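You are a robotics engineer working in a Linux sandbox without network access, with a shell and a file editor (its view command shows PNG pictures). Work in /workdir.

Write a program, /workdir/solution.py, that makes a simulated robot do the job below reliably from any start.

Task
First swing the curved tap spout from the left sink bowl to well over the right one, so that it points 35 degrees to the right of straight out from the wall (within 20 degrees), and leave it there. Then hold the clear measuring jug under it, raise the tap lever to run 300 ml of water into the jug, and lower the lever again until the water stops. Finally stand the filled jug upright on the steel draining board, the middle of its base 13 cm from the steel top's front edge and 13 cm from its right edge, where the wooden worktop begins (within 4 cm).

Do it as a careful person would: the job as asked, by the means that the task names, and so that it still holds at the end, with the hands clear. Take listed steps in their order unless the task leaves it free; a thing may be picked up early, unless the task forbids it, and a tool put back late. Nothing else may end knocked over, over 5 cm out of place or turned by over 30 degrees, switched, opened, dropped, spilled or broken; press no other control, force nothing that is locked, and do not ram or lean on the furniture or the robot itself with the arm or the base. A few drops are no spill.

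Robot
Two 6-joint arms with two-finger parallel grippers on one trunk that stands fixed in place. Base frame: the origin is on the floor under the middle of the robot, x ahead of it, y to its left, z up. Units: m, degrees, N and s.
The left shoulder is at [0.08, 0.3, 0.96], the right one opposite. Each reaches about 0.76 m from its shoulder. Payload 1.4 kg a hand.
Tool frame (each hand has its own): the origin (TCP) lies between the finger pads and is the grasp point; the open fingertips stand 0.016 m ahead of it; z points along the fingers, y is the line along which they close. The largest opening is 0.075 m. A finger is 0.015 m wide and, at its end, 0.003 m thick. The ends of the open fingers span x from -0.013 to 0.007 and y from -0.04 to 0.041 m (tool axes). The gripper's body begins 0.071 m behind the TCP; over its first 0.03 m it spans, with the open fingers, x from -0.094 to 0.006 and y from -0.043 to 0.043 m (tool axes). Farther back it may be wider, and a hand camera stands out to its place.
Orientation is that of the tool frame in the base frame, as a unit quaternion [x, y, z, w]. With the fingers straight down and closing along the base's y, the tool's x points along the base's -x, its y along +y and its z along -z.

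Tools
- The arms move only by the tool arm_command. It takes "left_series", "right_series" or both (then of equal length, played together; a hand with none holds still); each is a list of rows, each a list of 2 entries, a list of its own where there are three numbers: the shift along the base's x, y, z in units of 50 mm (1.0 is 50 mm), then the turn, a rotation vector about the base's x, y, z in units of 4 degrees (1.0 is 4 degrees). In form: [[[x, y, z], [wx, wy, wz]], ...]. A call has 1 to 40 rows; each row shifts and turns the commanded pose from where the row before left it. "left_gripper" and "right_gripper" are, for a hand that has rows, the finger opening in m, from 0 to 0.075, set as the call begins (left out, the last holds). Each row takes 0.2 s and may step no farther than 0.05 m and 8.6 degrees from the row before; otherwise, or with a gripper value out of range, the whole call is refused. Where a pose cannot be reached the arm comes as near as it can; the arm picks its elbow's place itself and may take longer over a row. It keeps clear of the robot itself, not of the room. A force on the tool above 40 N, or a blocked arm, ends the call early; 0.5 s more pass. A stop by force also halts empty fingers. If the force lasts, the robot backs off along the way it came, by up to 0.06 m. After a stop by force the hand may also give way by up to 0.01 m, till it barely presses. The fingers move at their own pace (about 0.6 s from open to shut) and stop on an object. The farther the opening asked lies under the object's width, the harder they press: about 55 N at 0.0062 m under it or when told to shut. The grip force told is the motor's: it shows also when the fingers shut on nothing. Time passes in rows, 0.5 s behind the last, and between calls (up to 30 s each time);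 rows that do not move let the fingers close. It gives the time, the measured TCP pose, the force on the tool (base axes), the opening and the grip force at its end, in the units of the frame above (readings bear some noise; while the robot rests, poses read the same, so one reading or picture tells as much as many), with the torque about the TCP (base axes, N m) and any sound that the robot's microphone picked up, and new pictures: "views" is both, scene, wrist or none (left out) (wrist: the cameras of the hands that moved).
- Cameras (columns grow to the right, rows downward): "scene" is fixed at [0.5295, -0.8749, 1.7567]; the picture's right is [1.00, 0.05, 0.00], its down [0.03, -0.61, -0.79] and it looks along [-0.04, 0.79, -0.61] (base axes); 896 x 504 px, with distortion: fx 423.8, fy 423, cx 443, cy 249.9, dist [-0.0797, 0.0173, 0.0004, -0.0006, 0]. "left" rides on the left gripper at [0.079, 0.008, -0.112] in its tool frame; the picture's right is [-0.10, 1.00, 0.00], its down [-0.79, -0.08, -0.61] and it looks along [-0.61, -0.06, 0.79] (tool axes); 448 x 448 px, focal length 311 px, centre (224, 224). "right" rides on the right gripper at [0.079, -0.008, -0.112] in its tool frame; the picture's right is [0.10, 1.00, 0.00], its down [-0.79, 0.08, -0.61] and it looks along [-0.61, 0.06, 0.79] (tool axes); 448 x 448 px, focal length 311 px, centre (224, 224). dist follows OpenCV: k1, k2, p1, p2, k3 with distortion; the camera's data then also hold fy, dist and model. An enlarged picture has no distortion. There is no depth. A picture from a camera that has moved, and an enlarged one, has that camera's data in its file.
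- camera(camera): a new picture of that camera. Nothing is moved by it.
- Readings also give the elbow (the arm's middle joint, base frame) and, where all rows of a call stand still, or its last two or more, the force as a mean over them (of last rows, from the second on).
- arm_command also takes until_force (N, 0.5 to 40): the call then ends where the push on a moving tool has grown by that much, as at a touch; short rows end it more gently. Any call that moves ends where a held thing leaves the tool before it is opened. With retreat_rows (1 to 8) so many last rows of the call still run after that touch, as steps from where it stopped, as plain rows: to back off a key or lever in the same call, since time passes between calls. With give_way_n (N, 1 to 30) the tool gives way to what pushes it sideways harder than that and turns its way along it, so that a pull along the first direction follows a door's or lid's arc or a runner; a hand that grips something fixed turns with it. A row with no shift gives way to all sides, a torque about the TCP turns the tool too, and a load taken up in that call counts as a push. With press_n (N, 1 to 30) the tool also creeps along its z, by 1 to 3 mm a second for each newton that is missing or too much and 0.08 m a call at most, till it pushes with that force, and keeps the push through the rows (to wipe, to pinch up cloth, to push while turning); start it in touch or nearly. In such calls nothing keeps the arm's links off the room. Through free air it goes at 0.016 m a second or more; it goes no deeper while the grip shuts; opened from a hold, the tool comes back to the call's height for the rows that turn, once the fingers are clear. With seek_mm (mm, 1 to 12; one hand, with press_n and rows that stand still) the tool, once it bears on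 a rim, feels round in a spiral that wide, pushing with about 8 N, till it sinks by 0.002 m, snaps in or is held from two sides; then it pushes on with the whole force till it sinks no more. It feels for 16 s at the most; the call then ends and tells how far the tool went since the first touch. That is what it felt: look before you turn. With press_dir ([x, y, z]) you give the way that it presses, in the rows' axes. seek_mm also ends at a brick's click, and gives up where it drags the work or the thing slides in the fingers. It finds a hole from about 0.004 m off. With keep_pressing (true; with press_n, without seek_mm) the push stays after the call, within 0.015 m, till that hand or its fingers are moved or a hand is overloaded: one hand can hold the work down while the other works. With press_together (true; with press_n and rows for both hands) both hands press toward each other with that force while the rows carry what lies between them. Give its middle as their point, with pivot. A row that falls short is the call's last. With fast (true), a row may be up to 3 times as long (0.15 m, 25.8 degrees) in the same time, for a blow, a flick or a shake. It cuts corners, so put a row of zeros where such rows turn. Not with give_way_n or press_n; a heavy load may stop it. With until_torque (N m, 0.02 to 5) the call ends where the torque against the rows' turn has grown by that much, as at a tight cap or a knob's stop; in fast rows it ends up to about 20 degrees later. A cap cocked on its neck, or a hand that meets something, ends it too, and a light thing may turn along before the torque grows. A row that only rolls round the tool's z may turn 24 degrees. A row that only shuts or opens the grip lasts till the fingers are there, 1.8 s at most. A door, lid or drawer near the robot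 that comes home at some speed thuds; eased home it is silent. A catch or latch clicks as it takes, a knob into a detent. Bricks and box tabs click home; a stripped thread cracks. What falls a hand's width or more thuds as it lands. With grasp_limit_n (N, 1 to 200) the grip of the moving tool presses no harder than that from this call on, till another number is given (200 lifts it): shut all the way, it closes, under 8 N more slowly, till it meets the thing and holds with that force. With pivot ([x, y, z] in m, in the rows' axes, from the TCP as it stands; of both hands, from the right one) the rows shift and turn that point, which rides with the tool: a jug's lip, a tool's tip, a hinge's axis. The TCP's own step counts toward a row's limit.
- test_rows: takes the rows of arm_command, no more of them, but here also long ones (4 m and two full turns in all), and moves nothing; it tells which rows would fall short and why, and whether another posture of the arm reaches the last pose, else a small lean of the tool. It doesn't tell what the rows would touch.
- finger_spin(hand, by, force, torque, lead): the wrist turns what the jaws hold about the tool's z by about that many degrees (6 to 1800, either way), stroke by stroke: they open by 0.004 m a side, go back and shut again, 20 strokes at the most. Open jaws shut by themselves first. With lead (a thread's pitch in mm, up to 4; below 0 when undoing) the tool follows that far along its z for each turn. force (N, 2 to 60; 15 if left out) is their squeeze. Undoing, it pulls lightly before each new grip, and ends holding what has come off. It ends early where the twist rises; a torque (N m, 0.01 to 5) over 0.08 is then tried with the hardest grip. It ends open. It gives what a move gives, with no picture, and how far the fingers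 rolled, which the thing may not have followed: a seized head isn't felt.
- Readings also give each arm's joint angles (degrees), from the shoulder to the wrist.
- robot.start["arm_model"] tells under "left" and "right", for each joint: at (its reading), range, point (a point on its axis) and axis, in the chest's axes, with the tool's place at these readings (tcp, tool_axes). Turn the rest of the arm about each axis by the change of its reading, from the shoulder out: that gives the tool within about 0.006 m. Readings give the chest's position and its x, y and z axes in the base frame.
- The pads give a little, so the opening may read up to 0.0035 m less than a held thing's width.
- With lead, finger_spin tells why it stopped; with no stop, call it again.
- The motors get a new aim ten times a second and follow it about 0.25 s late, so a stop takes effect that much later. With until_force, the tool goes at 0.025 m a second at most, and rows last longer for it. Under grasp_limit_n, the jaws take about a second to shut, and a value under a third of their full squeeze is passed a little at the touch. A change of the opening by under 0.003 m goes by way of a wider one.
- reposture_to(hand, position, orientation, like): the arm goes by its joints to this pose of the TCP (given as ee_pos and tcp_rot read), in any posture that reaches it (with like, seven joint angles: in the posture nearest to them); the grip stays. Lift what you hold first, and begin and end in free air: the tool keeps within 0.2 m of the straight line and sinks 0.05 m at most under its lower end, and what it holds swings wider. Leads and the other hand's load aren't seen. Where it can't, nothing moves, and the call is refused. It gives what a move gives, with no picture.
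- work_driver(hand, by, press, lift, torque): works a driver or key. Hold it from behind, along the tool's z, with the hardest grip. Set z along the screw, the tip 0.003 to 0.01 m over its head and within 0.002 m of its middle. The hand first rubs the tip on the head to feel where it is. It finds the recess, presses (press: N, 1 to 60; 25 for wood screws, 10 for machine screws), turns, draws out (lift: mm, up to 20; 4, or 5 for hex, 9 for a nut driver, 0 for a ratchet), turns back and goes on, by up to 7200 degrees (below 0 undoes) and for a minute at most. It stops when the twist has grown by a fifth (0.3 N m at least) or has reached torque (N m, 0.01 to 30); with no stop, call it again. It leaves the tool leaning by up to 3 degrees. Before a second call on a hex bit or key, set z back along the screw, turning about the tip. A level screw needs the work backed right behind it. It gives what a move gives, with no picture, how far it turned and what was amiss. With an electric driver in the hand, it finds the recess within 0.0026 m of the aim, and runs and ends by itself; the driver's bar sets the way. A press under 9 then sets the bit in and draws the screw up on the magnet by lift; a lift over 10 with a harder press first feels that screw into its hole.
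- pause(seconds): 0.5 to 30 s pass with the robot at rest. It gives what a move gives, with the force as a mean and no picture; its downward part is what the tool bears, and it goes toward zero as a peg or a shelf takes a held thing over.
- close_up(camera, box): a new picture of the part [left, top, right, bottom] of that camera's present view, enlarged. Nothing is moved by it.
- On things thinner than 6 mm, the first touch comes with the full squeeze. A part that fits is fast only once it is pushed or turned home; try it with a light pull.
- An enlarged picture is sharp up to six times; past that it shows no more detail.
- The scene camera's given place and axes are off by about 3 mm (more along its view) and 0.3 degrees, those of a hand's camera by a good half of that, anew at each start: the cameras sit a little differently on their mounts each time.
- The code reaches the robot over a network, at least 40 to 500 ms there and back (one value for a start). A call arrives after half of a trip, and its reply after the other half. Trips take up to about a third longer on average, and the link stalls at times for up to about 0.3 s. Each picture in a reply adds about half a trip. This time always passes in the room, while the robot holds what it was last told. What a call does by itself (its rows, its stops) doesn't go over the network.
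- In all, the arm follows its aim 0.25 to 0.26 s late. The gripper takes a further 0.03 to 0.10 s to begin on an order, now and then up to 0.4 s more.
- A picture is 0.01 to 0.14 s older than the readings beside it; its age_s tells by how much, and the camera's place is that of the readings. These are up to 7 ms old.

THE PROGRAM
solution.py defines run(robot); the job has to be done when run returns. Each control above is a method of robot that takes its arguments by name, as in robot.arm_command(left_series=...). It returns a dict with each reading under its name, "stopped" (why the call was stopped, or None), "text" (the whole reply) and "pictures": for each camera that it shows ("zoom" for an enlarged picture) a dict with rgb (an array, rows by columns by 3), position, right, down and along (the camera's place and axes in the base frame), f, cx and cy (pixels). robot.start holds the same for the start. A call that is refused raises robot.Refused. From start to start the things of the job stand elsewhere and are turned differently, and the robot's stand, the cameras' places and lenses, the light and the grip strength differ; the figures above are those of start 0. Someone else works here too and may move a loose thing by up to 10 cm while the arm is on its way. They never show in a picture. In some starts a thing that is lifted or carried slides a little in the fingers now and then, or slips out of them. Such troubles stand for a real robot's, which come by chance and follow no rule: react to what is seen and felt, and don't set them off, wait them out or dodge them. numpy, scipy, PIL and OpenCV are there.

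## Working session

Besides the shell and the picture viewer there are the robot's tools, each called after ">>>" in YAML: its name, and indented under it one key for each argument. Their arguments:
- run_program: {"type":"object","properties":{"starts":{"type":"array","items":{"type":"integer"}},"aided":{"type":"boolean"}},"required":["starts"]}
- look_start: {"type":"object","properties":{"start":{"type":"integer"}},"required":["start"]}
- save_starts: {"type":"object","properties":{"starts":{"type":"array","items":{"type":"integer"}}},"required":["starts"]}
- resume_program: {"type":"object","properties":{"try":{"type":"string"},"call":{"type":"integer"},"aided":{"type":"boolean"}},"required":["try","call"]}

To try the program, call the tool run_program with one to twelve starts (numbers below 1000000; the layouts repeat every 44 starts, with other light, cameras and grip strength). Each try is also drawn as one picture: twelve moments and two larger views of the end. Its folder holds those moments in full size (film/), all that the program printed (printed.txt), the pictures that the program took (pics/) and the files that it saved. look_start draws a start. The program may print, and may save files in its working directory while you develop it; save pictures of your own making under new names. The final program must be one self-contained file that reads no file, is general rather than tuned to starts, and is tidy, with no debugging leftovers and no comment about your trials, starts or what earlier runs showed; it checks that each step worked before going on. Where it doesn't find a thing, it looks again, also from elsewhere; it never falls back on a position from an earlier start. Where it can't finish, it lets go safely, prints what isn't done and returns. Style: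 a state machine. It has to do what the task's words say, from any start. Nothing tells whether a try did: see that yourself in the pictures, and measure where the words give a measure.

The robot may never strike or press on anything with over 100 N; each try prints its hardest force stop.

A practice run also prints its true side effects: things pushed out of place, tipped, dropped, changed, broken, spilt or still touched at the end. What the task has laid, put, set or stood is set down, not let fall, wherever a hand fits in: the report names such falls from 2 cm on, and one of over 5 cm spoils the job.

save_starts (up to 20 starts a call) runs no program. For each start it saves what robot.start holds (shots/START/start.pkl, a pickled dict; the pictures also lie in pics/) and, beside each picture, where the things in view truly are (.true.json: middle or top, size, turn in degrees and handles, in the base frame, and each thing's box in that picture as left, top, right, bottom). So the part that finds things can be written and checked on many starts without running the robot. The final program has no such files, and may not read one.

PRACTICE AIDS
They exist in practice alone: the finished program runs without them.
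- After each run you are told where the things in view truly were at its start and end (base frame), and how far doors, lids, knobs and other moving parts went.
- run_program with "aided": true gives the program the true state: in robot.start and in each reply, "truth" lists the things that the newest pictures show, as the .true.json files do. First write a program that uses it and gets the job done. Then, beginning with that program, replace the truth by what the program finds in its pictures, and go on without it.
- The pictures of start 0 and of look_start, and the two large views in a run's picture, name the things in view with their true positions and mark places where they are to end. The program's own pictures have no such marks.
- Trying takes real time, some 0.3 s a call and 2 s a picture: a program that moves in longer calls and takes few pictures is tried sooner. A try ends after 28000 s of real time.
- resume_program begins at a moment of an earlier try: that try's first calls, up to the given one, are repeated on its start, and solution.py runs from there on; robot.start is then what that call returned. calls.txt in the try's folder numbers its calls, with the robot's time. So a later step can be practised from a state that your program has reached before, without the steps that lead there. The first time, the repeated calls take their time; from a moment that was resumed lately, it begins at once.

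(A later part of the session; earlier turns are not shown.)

```bash
cd /workdir; mkdir -p v; cat > mont.py <<'E'
import sys,cv2,numpy as np
def mont(files,out,cols=3,w=None,labels=None):
    ims=[cv2.imread(f) if isinstance(f,str) else f for f in files]
    if w: ims=[cv2.resize(i,(w,int(i.shape[0]*w/i.shape[1])),interpolation=cv2.INTER_AREA if w<i.shape[1] else cv2.INTER_CUBIC) for i in ims]
    H=max(i.shape[0] for i in ims);W=max(i.shape[1] for i in ims)
    rows=(len(ims)+cols-1)//cols
    M=np.zeros((rows*H,cols*W,3),np.uint8)
    for k,i in enumerate(ims):
        r,c=divmod(k,cols);M[r*H:r*H+i.shape[0],c*W:c*W+i.shape[1]]=i
        l=labels[k] if labels else (files[k].split('/')[-1] if isinstance(files[k],str) else '')
        cv2.putText(M,str(l),(c*W+4,r*H+16),0,0.5,(0,0,0),3);cv2.putText(M,str(l),(c*W+4,r*H+16),0,0.5,(0,255,255),1)
    cv2.imwrite(out,M)
if __name__=='__main__':
    mont(sys.argv[4:],sys.argv[1],int(sys.argv[2]),int(sys.argv[3]) or None)
E
python3 -c "
from mont import mont
for n,ids in enumerate([[2,4,6,8,12,15],[16,21,22,23,39,43]]):
    mont([f'shots/{i}/pics/000_scene.png' for i in ids],f'v/m{n}.png',2,896,ids)
"; for i in 6 43 42; do cat shots/$i/pics/000_scene.true.json; echo; done
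```

```text
{"time_s": 0.0, "things": [{"name": "tap spout", "centre": [0.753, 0.164, 1.173], "handles": [[0.706, 0.211, 1.234]], "moves": "turns", "axis": [0.0, 0.0, 1.0], "pivot": [0.79, 0.128, 0.99], "now": -45.0, "shut_open": [35.0, -45.0], "box": [416, 143, 475, 229]}, {"name": "measuring jug", "centre": [0.531, -0.336, 0.969], "size": [0.173, 0.12, 0.145], "yaw": -167.0, "tilt": 0, "foot_top_z": [0.897, 1.042], "handles": [[0.453, -0.355, 0.977]], "box": [439, 343, 504, 418]}, {"name": "steel draining board", "top": [0.515, -0.37, 0.897], "size": [0.28, 0.32], "yaw": -90.0}, {"name": "power button", "centre": [0.331, -0.564, 0.79], "handles": [[0.329, -0.564, 0.79]], "moves": "slides", "axis": [1.0, 0.0, 0.0], "now": -0.0, "shut_open": [0.0, 0.002]}, {"name": "tap mixer knob", "centre": [0.79, 0.193, 0.96], "handles": [[0.79, 0.193, 0.96]], "moves": "turns", "axis": [0.0, -1.0, 0.0], "pivot": [0.79, 0.18, 0.96], "now": 0.0, "shut_open": [0.0, 60.0], "box": [451, 214, 464, 226]}, {"name": "tap lever", "centre": [0.79, 0.187, 1.007], "handles": [[0.79, 0.187, 1.02]], "moves": "turns", "axis": [-1.0, 0.0, 0.0], "pivot": [0.79, 0.187, 0.96], "now": 0.0, "shut_open": [0.0, 32.0], "box": [457, 202, 461, 218]}, {"name": "wire drying rack", "centre": [0.675, 0.653, 0.907], "size": [0.293, 0.46, 0.021], "yaw": -90.0, "tilt": 0, "foot_top_z": [0.897, 0.917], "box": [306, 139, 444, 211]}, {"name": "left sink door", "centre": [0.344, 0.416, 0.503], "handles": [[0.301, 0.245, 0.781]], "moves": "turns", "axis": [0.0, 0.0, -1.0], "pivot": [0.336, 0.693, 0.0], "now": 0.0, "shut_open": [0.0, 105.0], "box": [306, 262, 359, 402]}, {"name": "dish soap bottle", "centre": [0.895, 0.124, 0.984], "size": [0.064, 0.049, 0.174], "yaw": -52.0, "tilt": 0, "foot_top_z": [0.897, 1.071], "box":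 [486, 203, 508, 235]}, {"name": "dish soap bottle", "centre": [0.863, 0.064, 0.987], "size": [0.082, 0.051, 0.18], "yaw": -43.0, "tilt": 0, "foot_top_z": [0.897, 1.077], "box": [484, 215, 514, 259]}]}
{"time_s": 0.0, "things": [{"name": "tap spout", "centre": [0.753, -0.136, 1.173], "handles": [[0.706, -0.089, 1.234]], "moves": "turns", "axis": [0.0, 0.0, 1.0], "pivot": [0.79, -0.173, 0.99], "now": -45.0, "shut_open": [35.0, -45.0], "box": [413, 143, 475, 221]}, {"name": "measuring jug", "centre": [0.573, -0.588, 0.969], "size": [0.173, 0.12, 0.145], "yaw": -174.0, "tilt": 0, "foot_top_z": [0.897, 1.042], "handles": [[0.494, -0.597, 0.977]], "box": [454, 326, 516, 393]}, {"name": "steel draining board", "top": [0.515, -0.67, 0.897], "size": [0.28, 0.32], "yaw": -90.0}, {"name": "sink plug", "centre": [0.52, 0.59, 0.915], "size": [0.049, 0.049, 0.031], "yaw": -90.0, "tilt": 0, "foot_top_z": [0.9, 0.931], "box": [298, 128, 311, 138]}, {"name": "tap mixer knob", "centre": [0.79, -0.107, 0.96], "handles": [[0.79, -0.107, 0.96]], "moves": "turns", "axis": [0.0, -1.0, 0.0], "pivot": [0.79, -0.12, 0.96], "now": 0.0, "shut_open": [0.0, 60.0], "box": [449, 204, 462, 216]}, {"name": "tap lever", "centre": [0.79, -0.113, 1.007], "handles": [[0.79, -0.113, 1.02]], "moves": "turns", "axis": [-1.0, 0.0, 0.0], "pivot": [0.79, -0.113, 0.96], "now": 0.0, "shut_open": [0.0, 32.0], "box": [456, 193, 460, 209]}, {"name": "dish soap bottle", "centre": [0.863, -0.236, 0.987], "size": [0.082, 0.051, 0.18], "yaw": -43.0, "tilt": 0, "foot_top_z": [0.897, 1.077], "box": [484, 208, 515, 247]}, {"name": "sponge cloth", "centre": [0.797, -0.571, 0.899], "corners": [[0.891, -0.665, 0.9], [0.891, -0.476, 0.9], [0.702, -0.477, 0.891], [0.701, -0.665, 0.9]], "top_z": 0.9, "box": [497, 291, 595, 377]},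 {"name": "bottle cap", "centre": [0.863, -0.236, 1.07], "size": [0.029, 0.029, 0.021], "yaw": -43.0, "tilt": 0, "foot_top_z": [1.059, 1.08], "box": [497, 198, 507, 210]}, {"name": "right sink door", "centre": [0.344, -0.445, 0.503], "handles": [[0.301, -0.273, 0.781]], "moves": "turns", "axis": [0.0, 0.0, 1.0], "pivot": [0.336, -0.722, 0.0], "now": 0.0, "shut_open": [0.0, 105.0], "box": [337, 329, 433, 515]}, {"name": "dish soap bottle", "centre": [0.895, -0.176, 0.984], "size": [0.064, 0.049, 0.174], "yaw": -52.0, "tilt": 0, "foot_top_z": [0.897, 1.071], "box": [485, 193, 507, 224]}, {"name": "scouring sponge", "centre": [0.857, -0.547, 0.924], "corners": [[0.888, -0.589, 0.905], [0.886, -0.504, 0.933], [0.825, -0.506, 0.914], [0.828, -0.591, 0.933]], "top_z": 0.945, "box": [540, 291, 579, 332]}]}
{"time_s": 0.0, "things": [{"name": "tap spout", "centre": [0.753, 0.114, 1.173], "handles": [[0.706, 0.161, 1.234]], "moves": "turns", "axis": [0.0, 0.0, 1.0], "pivot": [0.79, 0.077, 0.99], "now": -45.0, "shut_open": [35.0, -45.0], "box": [514, 140, 566, 224]}, {"name": "measuring jug", "centre": [0.446, -0.357, 0.969], "size": [0.173, 0.12, 0.145], "yaw": 17.0, "tilt": 0, "foot_top_z": [0.897, 1.042], "handles": [[0.523, -0.334, 0.977]], "box": [414, 321, 481, 383]}, {"name": "steel draining board", "top": [0.515, -0.42, 0.897], "size": [0.28, 0.32], "yaw": -90.0}, {"name": "power button", "centre": [0.331, -0.614, 0.79], "handles": [[0.329, -0.614, 0.79]], "moves": "slides", "axis": [1.0, 0.0, 0.0], "now": -0.0, "shut_open": [0.0, 0.002]}, {"name": "tap mixer knob", "centre": [0.79, 0.143, 0.96], "handles": [[0.79, 0.143, 0.96]], "moves": "turns", "axis": [0.0, -1.0, 0.0], "pivot": [0.79, 0.13, 0.96], "now": 0.0, "shut_open": [0.0, 60.0], "box": [537, 207, 548, 217]}, {"name":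 "wire drying rack", "centre": [0.675, 0.603, 0.907], "size": [0.293, 0.46, 0.021], "yaw": -90.0, "tilt": 0, "foot_top_z": [0.897, 0.917], "box": [439, 122, 554, 170]}, {"name": "tap lever", "centre": [0.79, 0.137, 1.007], "handles": [[0.79, 0.137, 1.02]], "moves": "turns", "axis": [-1.0, 0.0, 0.0], "pivot": [0.79, 0.137, 0.96], "now": 0.0, "shut_open": [0.0, 32.0], "box": [543, 198, 550, 212]}, {"name": "left sink door", "centre": [0.344, 0.366, 0.503], "handles": [[0.301, 0.195, 0.781]], "moves": "turns", "axis": [0.0, 0.0, -1.0], "pivot": [0.336, 0.643, 0.0], "now": 0.0, "shut_open": [0.0, 105.0], "box": [404, 227, 406, 251]}]}
```

View /workdir/v/m0.png

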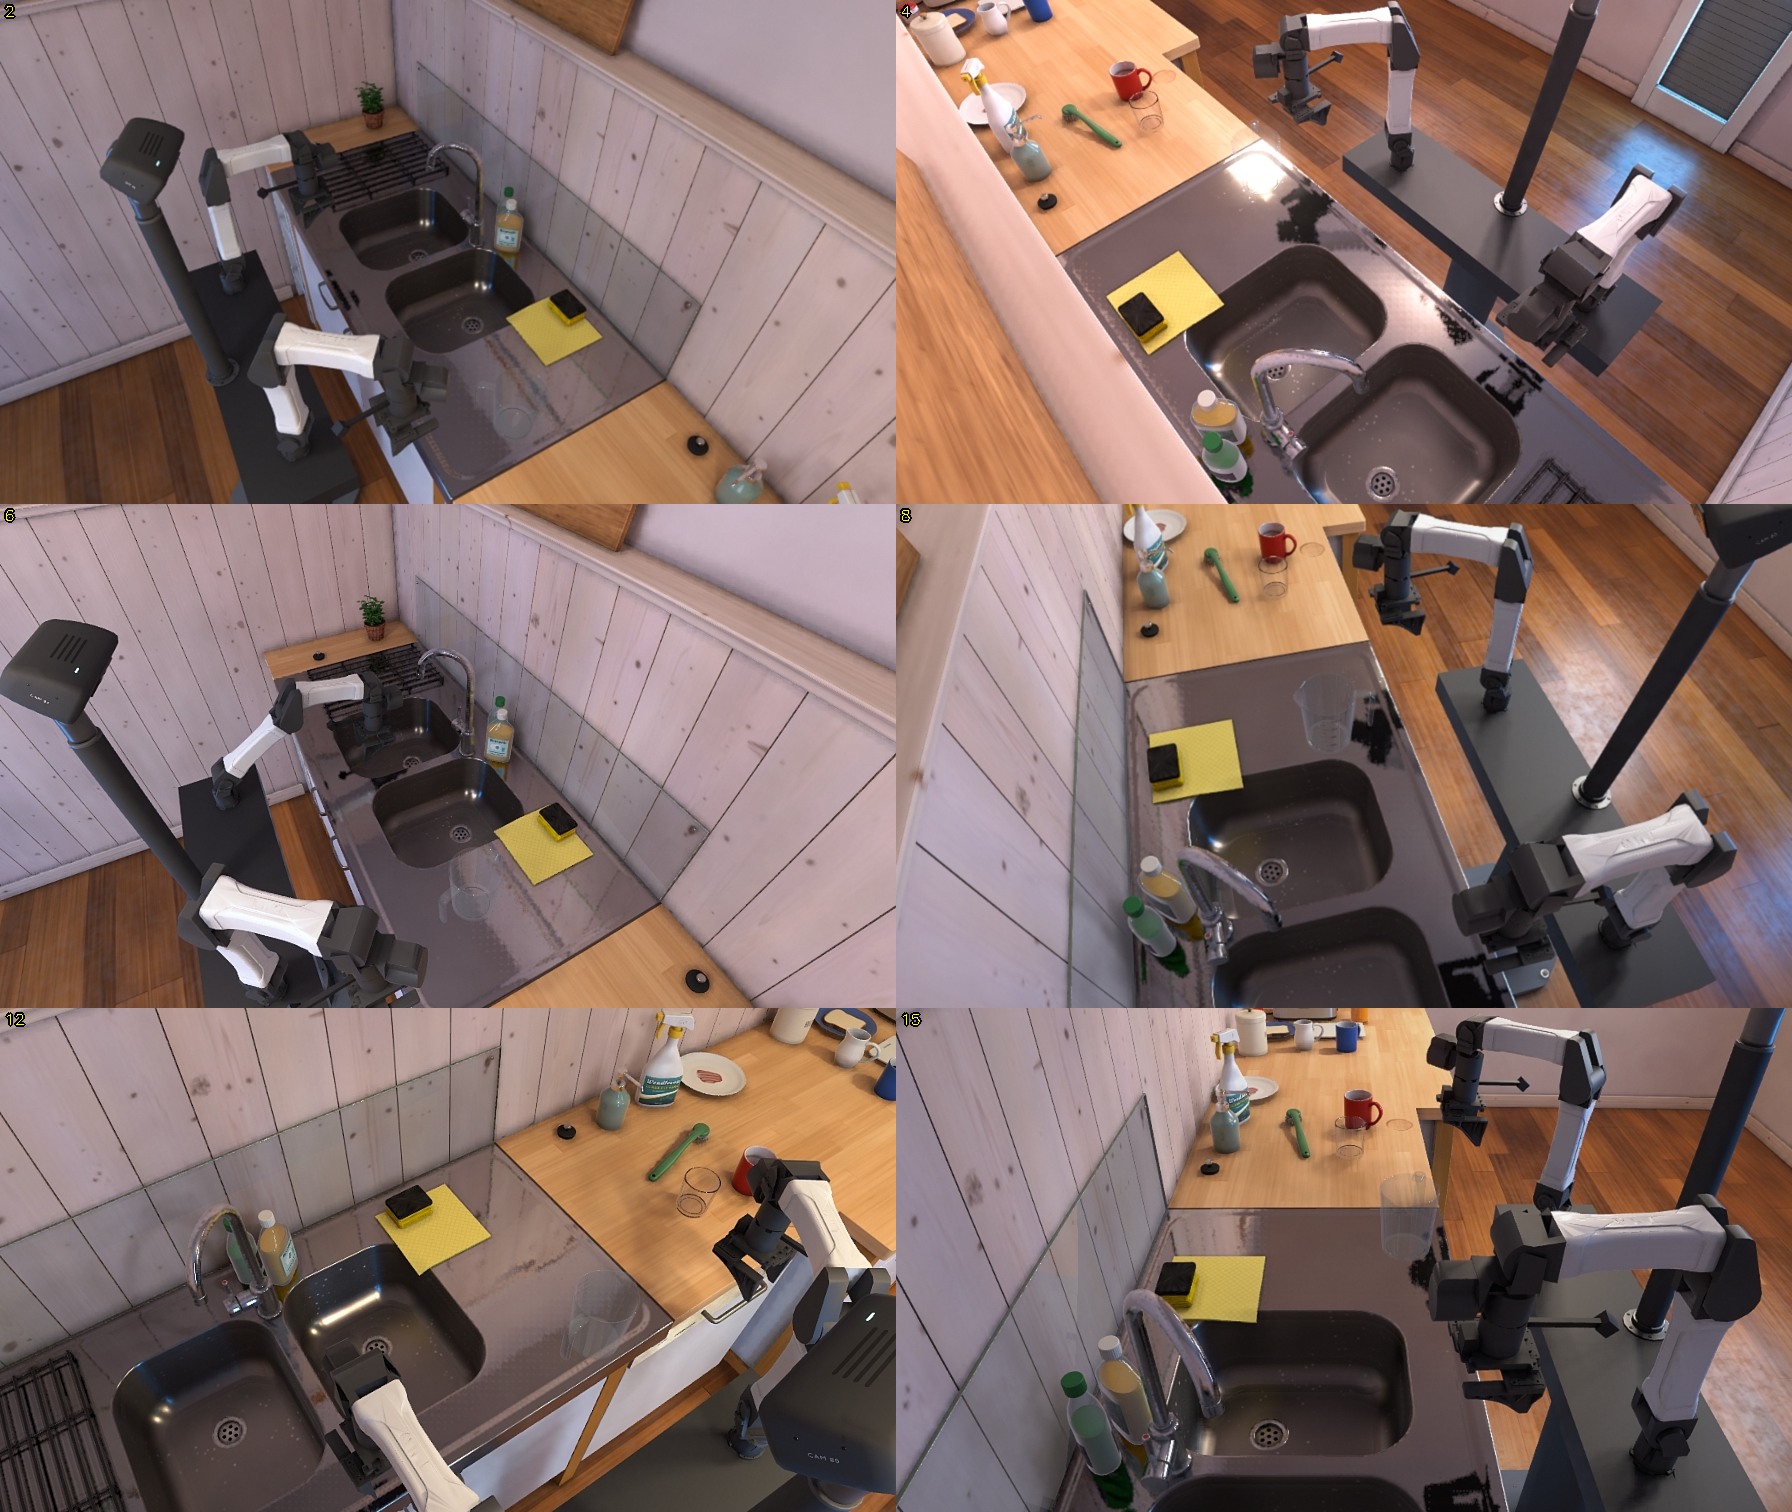

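View /workdir/v/m1.png

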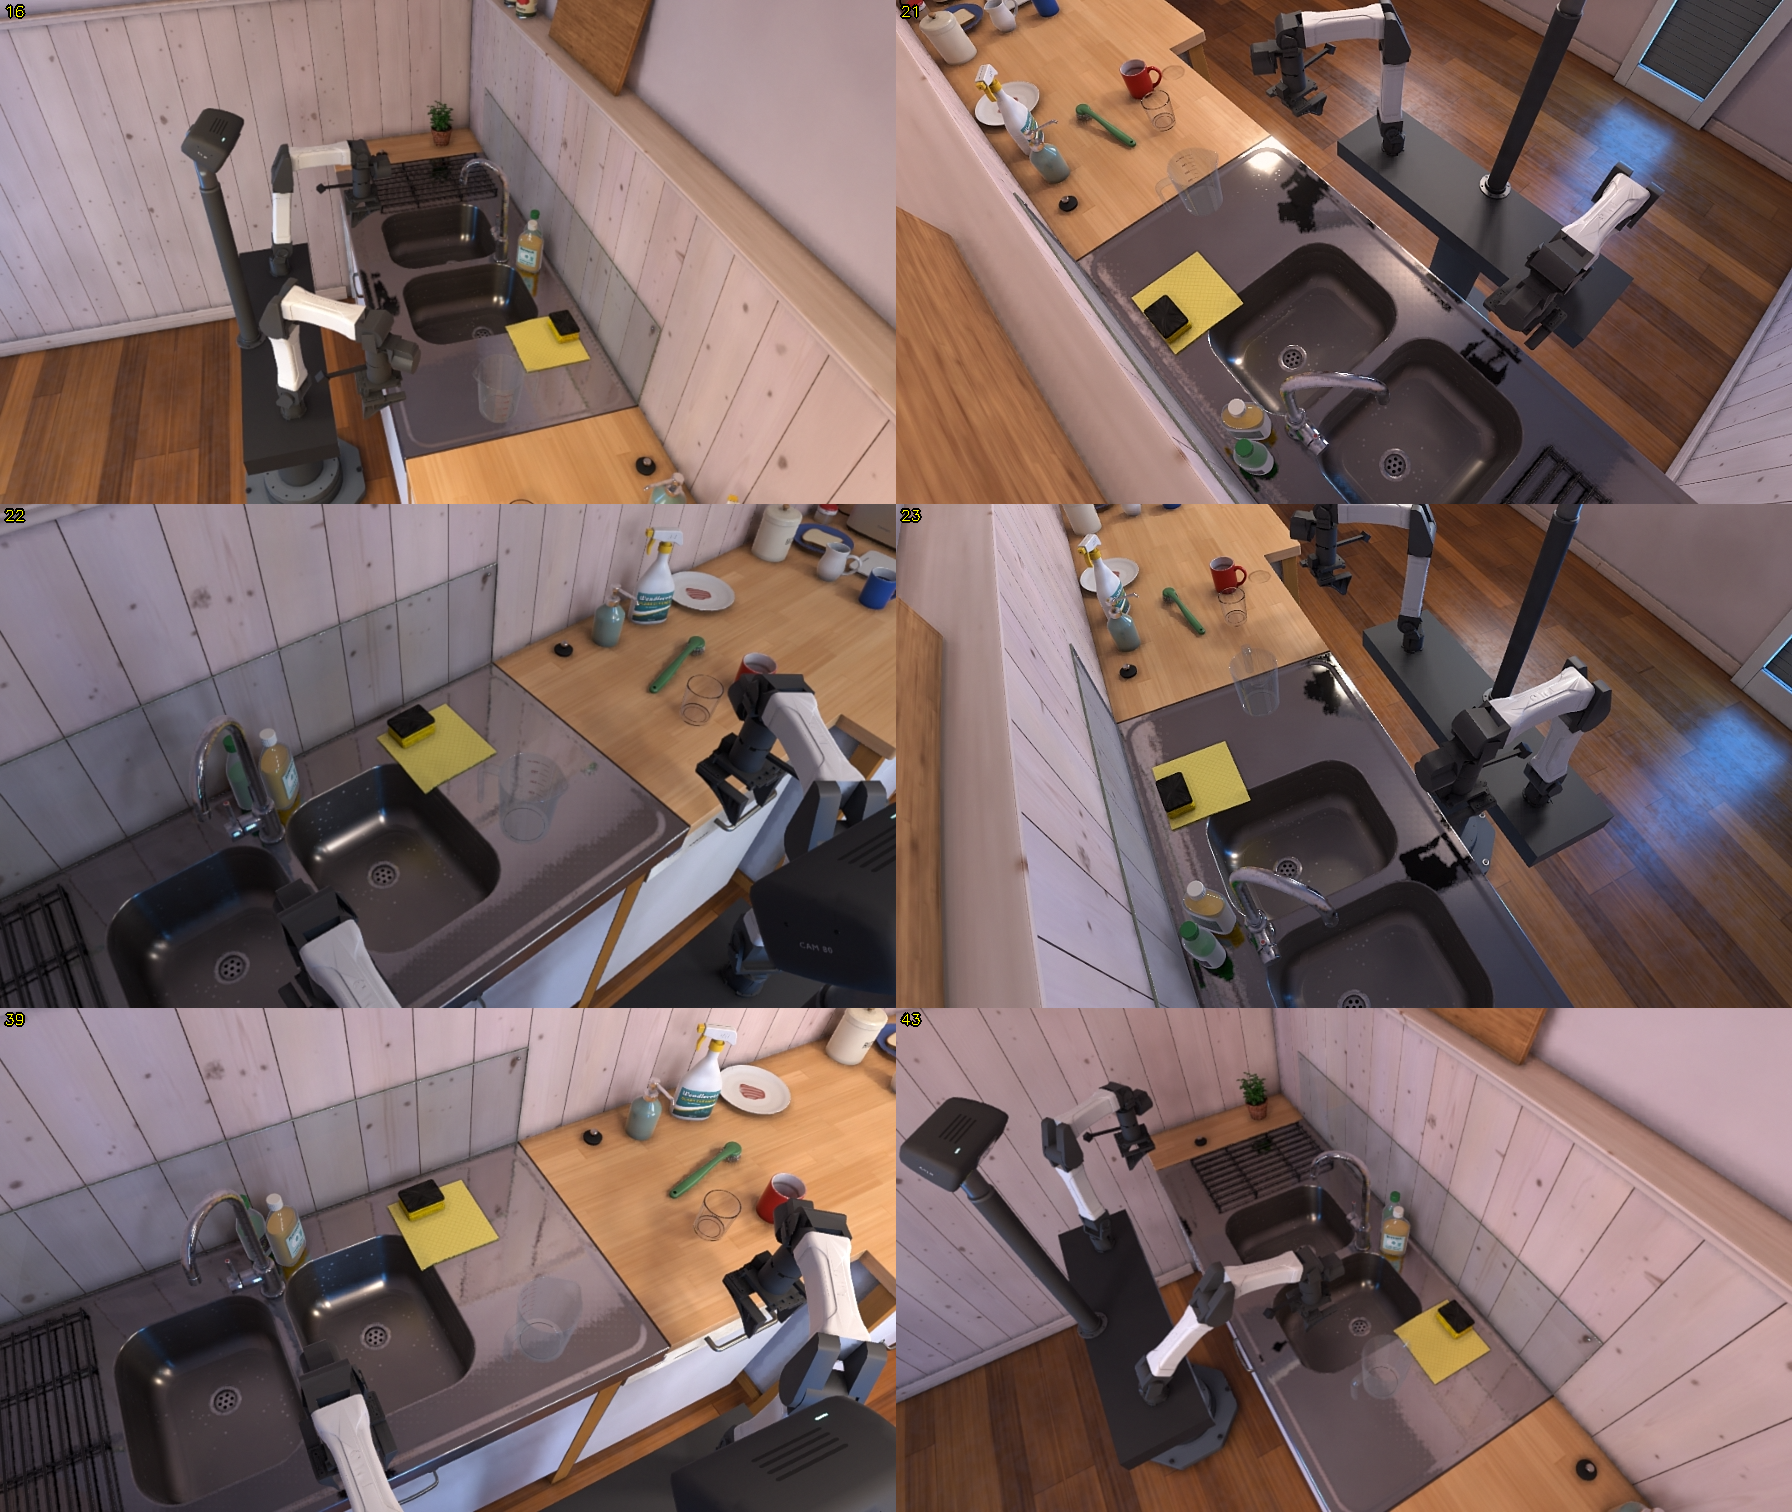

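```bash
cd /workdir; cat > solution.py <<'E'
import pickle, numpy as np
def run(robot):
    s=robot.start
    T={t['name']:t for t in s['truth']} if isinstance(s['truth'],list) else s['truth']
    print(type(s['truth']), s['truth'])
    out={}
    cam=s['pictures']['scene']
    def proj(p):
        d=np.array(p)-cam['position']; z=d@cam['along']; x=d@cam['right']/z; y=d@cam['down']/z
        r=x*x+y*y; k=1+cam['dist'][0]*r+cam['dist'][1]*r*r
        return cam['cx']+cam['f']*x*k, cam['cy']+cam['fy']*y*k, cam['f']/z
    for name,p,h in (('jug',T['measuring jug']['centre'],0.13),('tap',np.array(T['tap spout']['pivot'])+[-0.04,0.05,0.09],0.22),('lever',np.array(T['tap spout']['pivot'])+[0,0.04,-0.01],0.09)):
        u,v,sc=proj(p); h*=sc
        r=robot.close_up(camera='scene',box=[int(u-h),int(v-h),int(u+h),int(v+h)])
        print(r['text']); print({k:(v if k!='rgb' else v.shape) for k,v in r['pictures']['zoom'].items()})
        out[name]=r['pictures']['zoom']
    pickle.dump(out,open('zooms.pkl','wb'))
E
```

```text
(no output)
```

>>> run_program:
  starts: [0,21,22,39]
  aided: true

```text
start 0: the program ran to its end; ended at 1 s after 3 calls; force stops 0; side effects: none; picture: runs/005_start0/film.png
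truly, at the start (base frame, m): tap spout middle [0.753, 0.264, 1.173], turned to -45.0 degrees (shut 35.0, open -45.0); measuring jug middle [0.559, -0.337, 0.969], turned -93.0 degrees; steel draining board top [0.515, -0.27, 0.897], turned -90.0 degrees; power button middle [0.331, -0.463, 0.79], slid to -0.0 (shut 0.0, open 0.002); tumbler middle [0.52, -0.71, 0.946], turned -90.0 degrees
truly, at the end (base frame, m): tap spout middle [0.753, 0.264, 1.173], turned to -45.0 degrees (shut 35.0, open -45.0); measuring jug middle [0.559, -0.337, 0.969], turned -93.0 degrees; steel draining board top [0.515, -0.27, 0.897], turned -90.0 degrees; power button middle [0.331, -0.463, 0.79], slid to -0.0 (shut 0.0, open 0.002); tumbler middle [0.52, -0.71, 0.946], turned -90.0 degrees
truly, parts that move: tap spout turns from 35 (shut) to -45 (open) degrees: -45 at the start, -45 to -45 on the way, -45 at the end; power button slides from 0 (shut) to 2 (open) mm: -0 at the start, -0 to -0 on the way, -0 at the end
<class 'list'> [{'name': 'tap spout', 'centre': [0.753, 0.264, 1.173], 'handles': [[0.706, 0.311, 1.234]], 'moves': 'turns', 'axis': [0.0, 0.0, 1.0], 'pivot': [0.79, 0.228, 0.99], 'now': -45.0, 'shut_open': [35.0, -45.0]}, {'name': 'measuring jug', 'centre': [0.559, -0.337, 0.969], 'size': [0.173, 0.12, 0.145], 'yaw': -93.0, 'tilt': 0, 'foot_top_z': [0.897, 1.042], 'handles': [[0.554, -0.417, 0.977]]}, {'name': 'steel draining board', 'top': [0.515, -0.27, 0.897], 'size': [0.28, 0.32], 'yaw': -90.0}, {'name': 'power button', 'centre': [0.331, -0.463, 0.79], 'handles': [[0.329, -0.463, 0.79]], 'moves': 'slides', 'axis': [1.0, 0.0, 0.0], 'now': -0.0, 'shut_open': [0.0, 0.002]}, {'name': 'tumbler', 'centre': [0.52, -0.71, 0.946], 'size': [0.08, 0.078, 0.092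], 'yaw': -90.0, 'tilt': 0, 'foot_top_z': [0.9, 0.992]}]
4.04 times; it has an f, cx and cy of its own
{'position': array([ 0.5295, -0.8749,  1.7567]), 'right': array([0.9986, 0.0536, 0.    ]), 'down': array([ 0.0327, -0.6088, -0.7927]), 'along': array([-0.0425,  0.7915, -0.6096]), 'f': 1713.4, 'cx': 338.1, 'cy': -313.5, 'age_s': 0.099, 'rgb': (506, 896, 3)}
3.49 times; it has an f, cx and cy of its own
{'position': array([ 0.5295, -0.8749,  1.7567]), 'right': array([0.9986, 0.0536, 0.    ]), 'down': array([ 0.0327, -0.6088, -0.7927]), 'along': array([-0.0425,  0.7915, -0.6096]), 'f': 1478.7, 'cx': 128.4, 'cy': 434.4, 'age_s': 0.079, 'rgb': (506, 896, 3)}
8.94 times; it has an f, cx and cy of its own
{'position': array([ 0.5295, -0.8749,  1.7567]), 'right': array([0.9986, 0.0536, 0.    ]), 'down': array([ 0.0327, -0.6088, -0.7927]), 'along': array([-0.0425,  0.7915, -0.6096]), 'f': 3786.8, 'cx': -442.7, 'cy': 460.0, 'age_s': 0.125, 'rgb': (506, 896, 3)}

start 21: the program crashed; ended at 0 s after 2 calls; force stops 0; side effects: none; picture: runs/005_start21/film.png
truly, at the start (base frame, m): tap spout middle [0.753, 0.164, 1.173], turned to -45.0 degrees (shut 35.0, open -45.0); measuring jug middle [0.613, -0.486, 0.971], turned -8.0 degrees; steel draining board top [0.515, -0.37, 0.897], turned -90.0 degrees; power button middle [0.331, -0.564, 0.79], slid to -0.0 (shut 0.0, open 0.002)
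truly, at the end (base frame, m): tap spout middle [0.753, 0.164, 1.173], turned to -45.0 degrees (shut 35.0, open -45.0); measuring jug middle [0.613, -0.486, 0.971], turned -8.0 degrees; steel draining board top [0.515, -0.37, 0.897], turned -90.0 degrees; power button middle [0.331, -0.564, 0.79], slid to -0.0 (shut 0.0, open 0.002)
truly, parts that move: tap spout turns from 35 (shut) to -45 (open) degrees: -45 at the start, -45 to -45 on the way, -45 at the end; power button slides from 0 (shut) to 2 (open) mm: -0 at the start, -0 to -0 on the way, -0 at the end
<class 'list'> [{'name': 'tap spout', 'centre': [0.753, 0.164, 1.173], 'handles': [[0.706, 0.211, 1.234]], 'moves': 'turns', 'axis': [0.0, 0.0, 1.0], 'pivot': [0.79, 0.128, 0.99], 'now': -45.0, 'shut_open': [35.0, -45.0]}, {'name': 'measuring jug', 'centre': [0.613, -0.486, 0.971], 'size': [0.173, 0.12, 0.145], 'yaw': -8.0, 'tilt': 2, 'foot_top_z': [0.896, 1.046], 'handles': [[0.692, -0.497, 0.979]]}, {'name': 'steel draining board', 'top': [0.515, -0.37, 0.897], 'size': [0.28, 0.32], 'yaw': -90.0}, {'name': 'power button', 'centre': [0.331, -0.564, 0.79], 'handles': [[0.329, -0.564, 0.79]], 'moves': 'slides', 'axis': [1.0, 0.0, 0.0], 'now': -0.0, 'shut_open': [0.0, 0.002]}]
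4.76 times; it has an f, cx and cy of its own
{'position': array([0.8732, 0.3289, 1.9484]), 'right': array([-0.7337,  0.6794,  0.    ]), 'down': array([ 0.5817,  0.6282, -0.5166]), 'along': array([-0.351 , -0.3791, -0.8562]), 'f': 2348.6, 'cx': 1142.2, 'cy': 557.8, 'age_s': 0.031, 'rgb': (506, 896, 3)}
Traceback (most recent call last):
  File "solution.py", line 14, in run
    r=robot.close_up(camera='scene',box=[int(u-h),int(v-h),int(u+h),int(v+h)])
Refused: 541 is not a number from 0 to 504

start 22: the program ran to its end; ended at 2 s after 3 calls; force stops 0; side effects: none; picture: runs/005_start22/film.png
truly, at the start (base frame, m): tap spout middle [0.753, 0.264, 1.173], turned to -45.0 degrees (shut 35.0, open -45.0); measuring jug middle [0.531, -0.181, 0.969], turned 32.0 degrees; power button middle [0.331, -0.463, 0.79], slid to -0.0 (shut 0.0, open 0.002); tumbler middle [0.52, -0.71, 0.946], turned -90.0 degrees
truly, at the end (base frame, m): tap spout middle [0.753, 0.264, 1.173], turned to -45.0 degrees (shut 35.0, open -45.0); measuring jug middle [0.531, -0.181, 0.969], turned 32.0 degrees; power button middle [0.331, -0.463, 0.79], slid to -0.0 (shut 0.0, open 0.002); tumbler middle [0.52, -0.71, 0.946], turned -90.0 degrees
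truly, parts that move: tap spout turns from 35 (shut) to -45 (open) degrees: -45 at the start, -45 to -45 on the way, -45 at the end; power button slides from 0 (shut) to 2 (open) mm: -0 at the start, -0 to -0 on the way, -0 at the end
<class 'list'> [{'name': 'tap spout', 'centre': [0.753, 0.264, 1.173], 'handles': [[0.706, 0.311, 1.234]], 'moves': 'turns', 'axis': [0.0, 0.0, 1.0], 'pivot': [0.79, 0.228, 0.99], 'now': -45.0, 'shut_open': [35.0, -45.0]}, {'name': 'measuring jug', 'centre': [0.531, -0.181, 0.969], 'size': [0.173, 0.12, 0.145], 'yaw': 32.0, 'tilt': 0, 'foot_top_z': [0.897, 1.042], 'handles': [[0.6, -0.139, 0.977]]}, {'name': 'power button', 'centre': [0.331, -0.463, 0.79], 'handles': [[0.329, -0.463, 0.79]], 'moves': 'slides', 'axis': [1.0, 0.0, 0.0], 'now': -0.0, 'shut_open': [0.0, 0.002]}, {'name': 'tumbler', 'centre': [0.52, -0.71, 0.946], 'size': [0.08, 0.078, 0.092], 'yaw': -90.0, 'tilt': 0, 'foot_top_z': [0.9, 0.992]}]
3.66 times; it has an f, cx and cy of its own
{'position': array([-0.0032,  0.3721,  1.9136]), 'right': array([-0.5836, -0.812 ,  0.    ]), 'down': array([-0.597 ,  0.4291, -0.6779]), 'along': array([ 0.5505, -0.3956, -0.7352]), 'f': 2333.2, 'cx': 182.7, 'cy': 91.7, 'age_s': 0.092, 'rgb': (506, 896, 3)}
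1.86 times; it has an f, cx and cy of its own
{'position': array([-0.0032,  0.3721,  1.9136]), 'right': array([-0.5836, -0.812 ,  0.    ]), 'down': array([-0.597 ,  0.4291, -0.6779]), 'along': array([ 0.5505, -0.3956, -0.7352]), 'f': 1186.2, 'cx': 859.1, 'cy': 167.9, 'age_s': 0.102, 'rgb': (506, 896, 3)}
5.02 times; it has an f, cx and cy of its own
{'position': array([-0.0032,  0.3721,  1.9136]), 'right': array([-0.5836, -0.812 ,  0.    ]), 'down': array([-0.597 ,  0.4291, -0.6779]), 'along': array([ 0.5505, -0.3956, -0.7352]), 'f': 3201.2, 'cx': 1493.4, 'cy': -61.4, 'age_s': 0.101, 'rgb': (506, 896, 3)}

start 39: the program ran to its end; ended at 1 s after 3 calls; force stops 0; side effects: none; picture: runs/005_start39/film.png
truly, at the start (base frame, m): tap spout middle [0.753, 0.364, 1.173], turned to -45.0 degrees (shut 35.0, open -45.0); measuring jug middle [0.44, -0.108, 0.969], turned 102.0 degrees; steel draining board top [0.515, -0.17, 0.897], turned -90.0 degrees; power button middle [0.331, -0.363, 0.79], slid to -0.0 (shut 0.0, open 0.002); tumbler middle [0.52, -0.61, 0.946], turned -90.0 degrees; mug middle [0.48, -0.77, 0.947], turned 150.0 degrees
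truly, at the end (base frame, m): tap spout middle [0.753, 0.364, 1.173], turned to -45.0 degrees (shut 35.0, open -45.0); measuring jug middle [0.44, -0.108, 0.969], turned 102.0 degrees; steel draining board top [0.515, -0.17, 0.897], turned -90.0 degrees; power button middle [0.331, -0.363, 0.79], slid to -0.0 (shut 0.0, open 0.002); tumbler middle [0.52, -0.61, 0.946], turned -90.0 degrees; mug middle [0.48, -0.77, 0.947], turned 150.0 degrees
truly, parts that move: tap spout turns from 35 (shut) to -45 (open) degrees: -45 at the start, -45 to -45 on the way, -45 at the end; power button slides from 0 (shut) to 2 (open) mm: -0 at the start, -0 to -0 on the way, -0 at the end
<class 'list'> [{'name': 'tap spout', 'centre': [0.753, 0.364, 1.173], 'handles': [[0.706, 0.411, 1.234]], 'moves': 'turns', 'axis': [0.0, 0.0, 1.0], 'pivot': [0.79, 0.328, 0.99], 'now': -45.0, 'shut_open': [35.0, -45.0]}, {'name': 'measuring jug', 'centre': [0.44, -0.108, 0.969], 'size': [0.173, 0.12, 0.145], 'yaw': 102.0, 'tilt': 0, 'foot_top_z': [0.897, 1.042], 'handles': [[0.423, -0.029, 0.977]]}, {'name': 'steel draining board', 'top': [0.515, -0.17, 0.897], 'size': [0.28, 0.32], 'yaw': -90.0}, {'name': 'power button', 'centre': [0.331, -0.363, 0.79], 'handles': [[0.329, -0.364, 0.79]], 'moves': 'slides', 'axis': [1.0, 0.0, 0.0], 'now': -0.0, 'shut_open': [0.0, 0.002]}, {'name': 'tumbler', 'centre': [0.52, -0.61, 0.946], 'size': [0.08, 0.078, 0.092], 'yaw': -90.0, 'tilt': 0, 'foot_top_z': [0.9, 0.992]}, {'name': 'mug', 'centre': [0.48, -0.77, 0.947], 'size': [0.116, 0.078, 0.095], 'yaw': 150.0, 'tilt': 0, 'foot_top_z': [0.9, 0.995], 'handles': [[0.434, -0.743, 0.955]]}]
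3.65 times; it has an f, cx and cy of its own
{'position': array([6.0000e-04, 2.9870e-01, 2.0229e+00]), 'right': array([-0.4265, -0.9045,  0.    ]), 'down': array([-0.7427,  0.3502, -0.5708]), 'along': array([ 0.5163, -0.2434, -0.8211]), 'f': 2291.3, 'cx': 99.9, 'cy': -4.2, 'age_s': 0.073, 'rgb': (506, 896, 3)}
2.04 times; it has an f, cx and cy of its own
{'position': array([6.0000e-04, 2.9870e-01, 2.0229e+00]), 'right': array([-0.4265, -0.9045,  0.    ]), 'down': array([-0.7427,  0.3502, -0.5708]), 'along': array([ 0.5163, -0.2434, -0.8211]), 'f': 1282.5, 'cx': 893.8, 'cy': 243.3, 'age_s': 0.064, 'rgb': (506, 896, 3)}
5.54 times; it has an f, cx and cy of its own
{'position': array([6.0000e-04, 2.9870e-01, 2.0229e+00]), 'right': array([-0.4265, -0.9045,  0.    ]), 'down': array([-0.7427,  0.3502, -0.5708]), 'along': array([ 0.5163, -0.2434, -0.8211]), 'f': 3477.9, 'cx': 1566.5, 'cy': 162.2, 'age_s': 0.088, 'rgb': (506, 896, 3)}
```

```bash
cd /workdir; ls runs/005_start0 runs/005_start0/pics runs/005_start0/film; cat runs/005_start0/calls.txt; python3 mont.py v/a.png 2 0 runs/005_start0/pics/001_zoom.png runs/005_start21/pics/001_zoom.png runs/005_start22/pics/001_zoom.png runs/005_start39/pics/001_zoom.png;  python3 mont.py v/b.png 2 0 runs/005_start0/pics/002_zoom.png runs/005_start0/pics/003_zoom.png runs/005_start22/pics/002_zoom.png runs/005_start39/pics/003_zoom.png
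```

```text
runs/005_start0:
calls.txt
film
film.png
pics
printed.txt
solution.py
zooms.pkl

runs/005_start0/film:
00_0s.png
01_0s.png
02_0s.png
03_0s.png
04_0s.png
05_0s.png
06_1s.png
07_1s.png
08_1s.png
09_1s.png
10_1s.png
11_1s.png

runs/005_start0/pics:
000_left.json
000_left.png
000_right.json
000_right.png
000_scene.json
000_scene.png
001_zoom.json
001_zoom.png
002_zoom.json
002_zoom.png
003_zoom.json
003_zoom.png
1 0.1 s close_up
2 0.3 s close_up
3 0.5 s close_up
```

View /workdir/v/a.png

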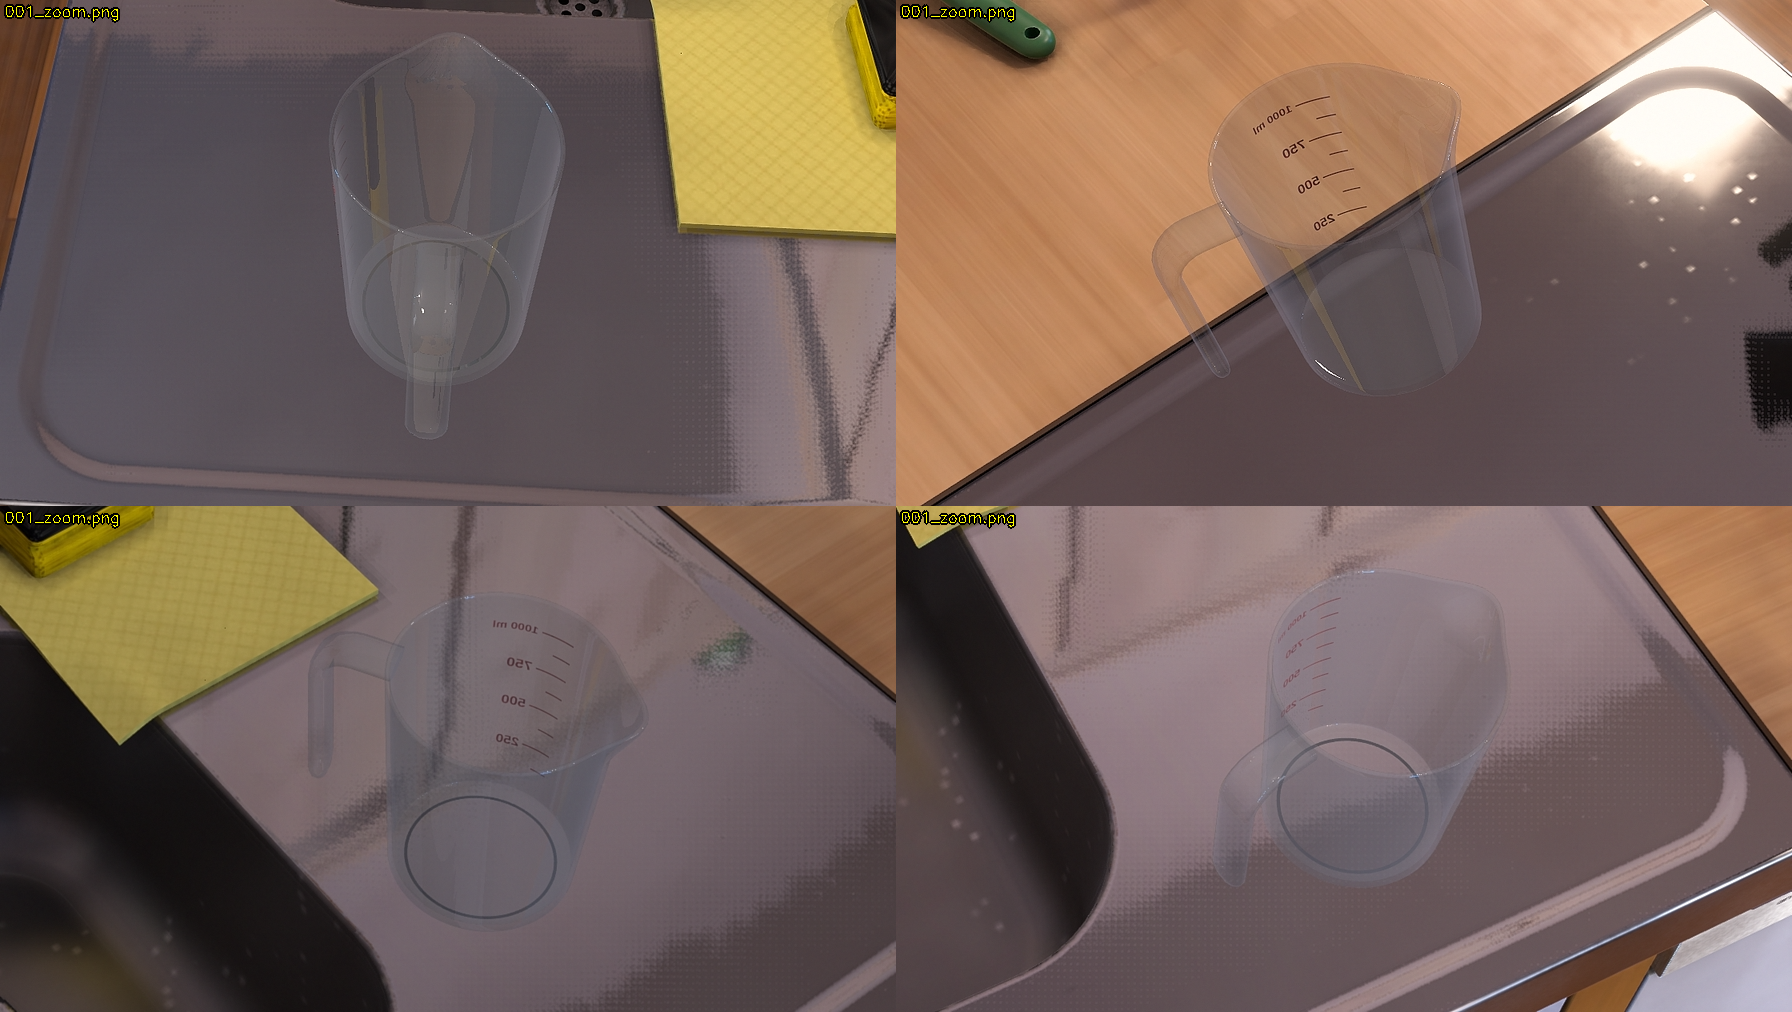

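View /workdir/v/b.png

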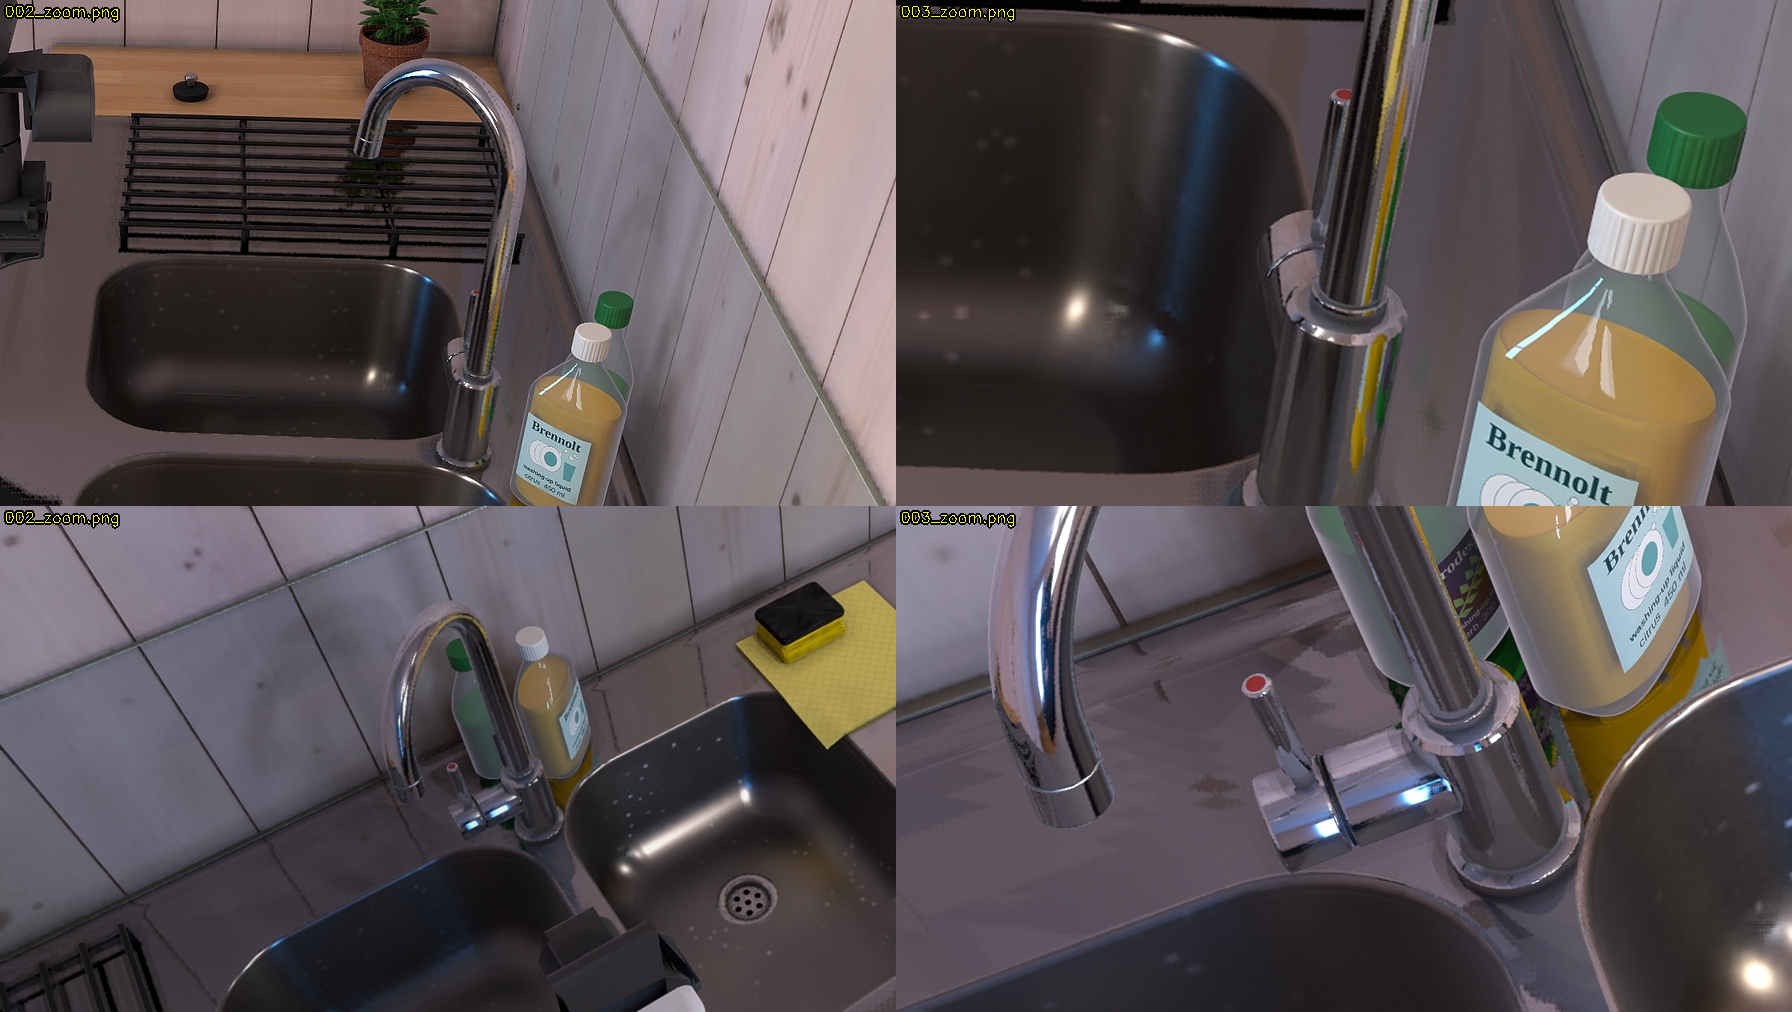

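```bash
cd /workdir; cat > solution.py <<'E'
import pickle, numpy as np
def run(robot):
    s=robot.start
    T={t['name']:t for t in s['truth']}
    out={'truth':T,'scene':s['pictures']['scene']}
    cam=s['pictures']['scene']
    def proj(p):
        d=np.array(p)-cam['position']; z=d@cam['along']; x=d@cam['right']/z; y=d@cam['down']/z
        r=x*x+y*y; k=1+cam['dist'][0]*r+cam['dist'][1]*r*r
        return cam['cx']+cam['f']*x*k, cam['cy']+cam['fy']*y*k, cam['f']/z
    P=np.array(T['tap spout']['pivot'])
    for name,p,h in (('jug',T['measuring jug']['centre'],0.13),('board',P+[-0.28,-0.5,-0.03],0.27),('tap',P+[-0.04,0.05,0.09],0.22)):
        u,v,sc=proj(p); h*=sc
        r=robot.close_up(camera='scene',box=[max(0,int(u-h)),max(0,int(v-h)),min(896,int(u+h)),min(504,int(v+h))])
        out[name]=r['pictures']['zoom']
    pickle.dump(out,open('zooms.pkl','wb'))
E
```

```text
(no output)
```

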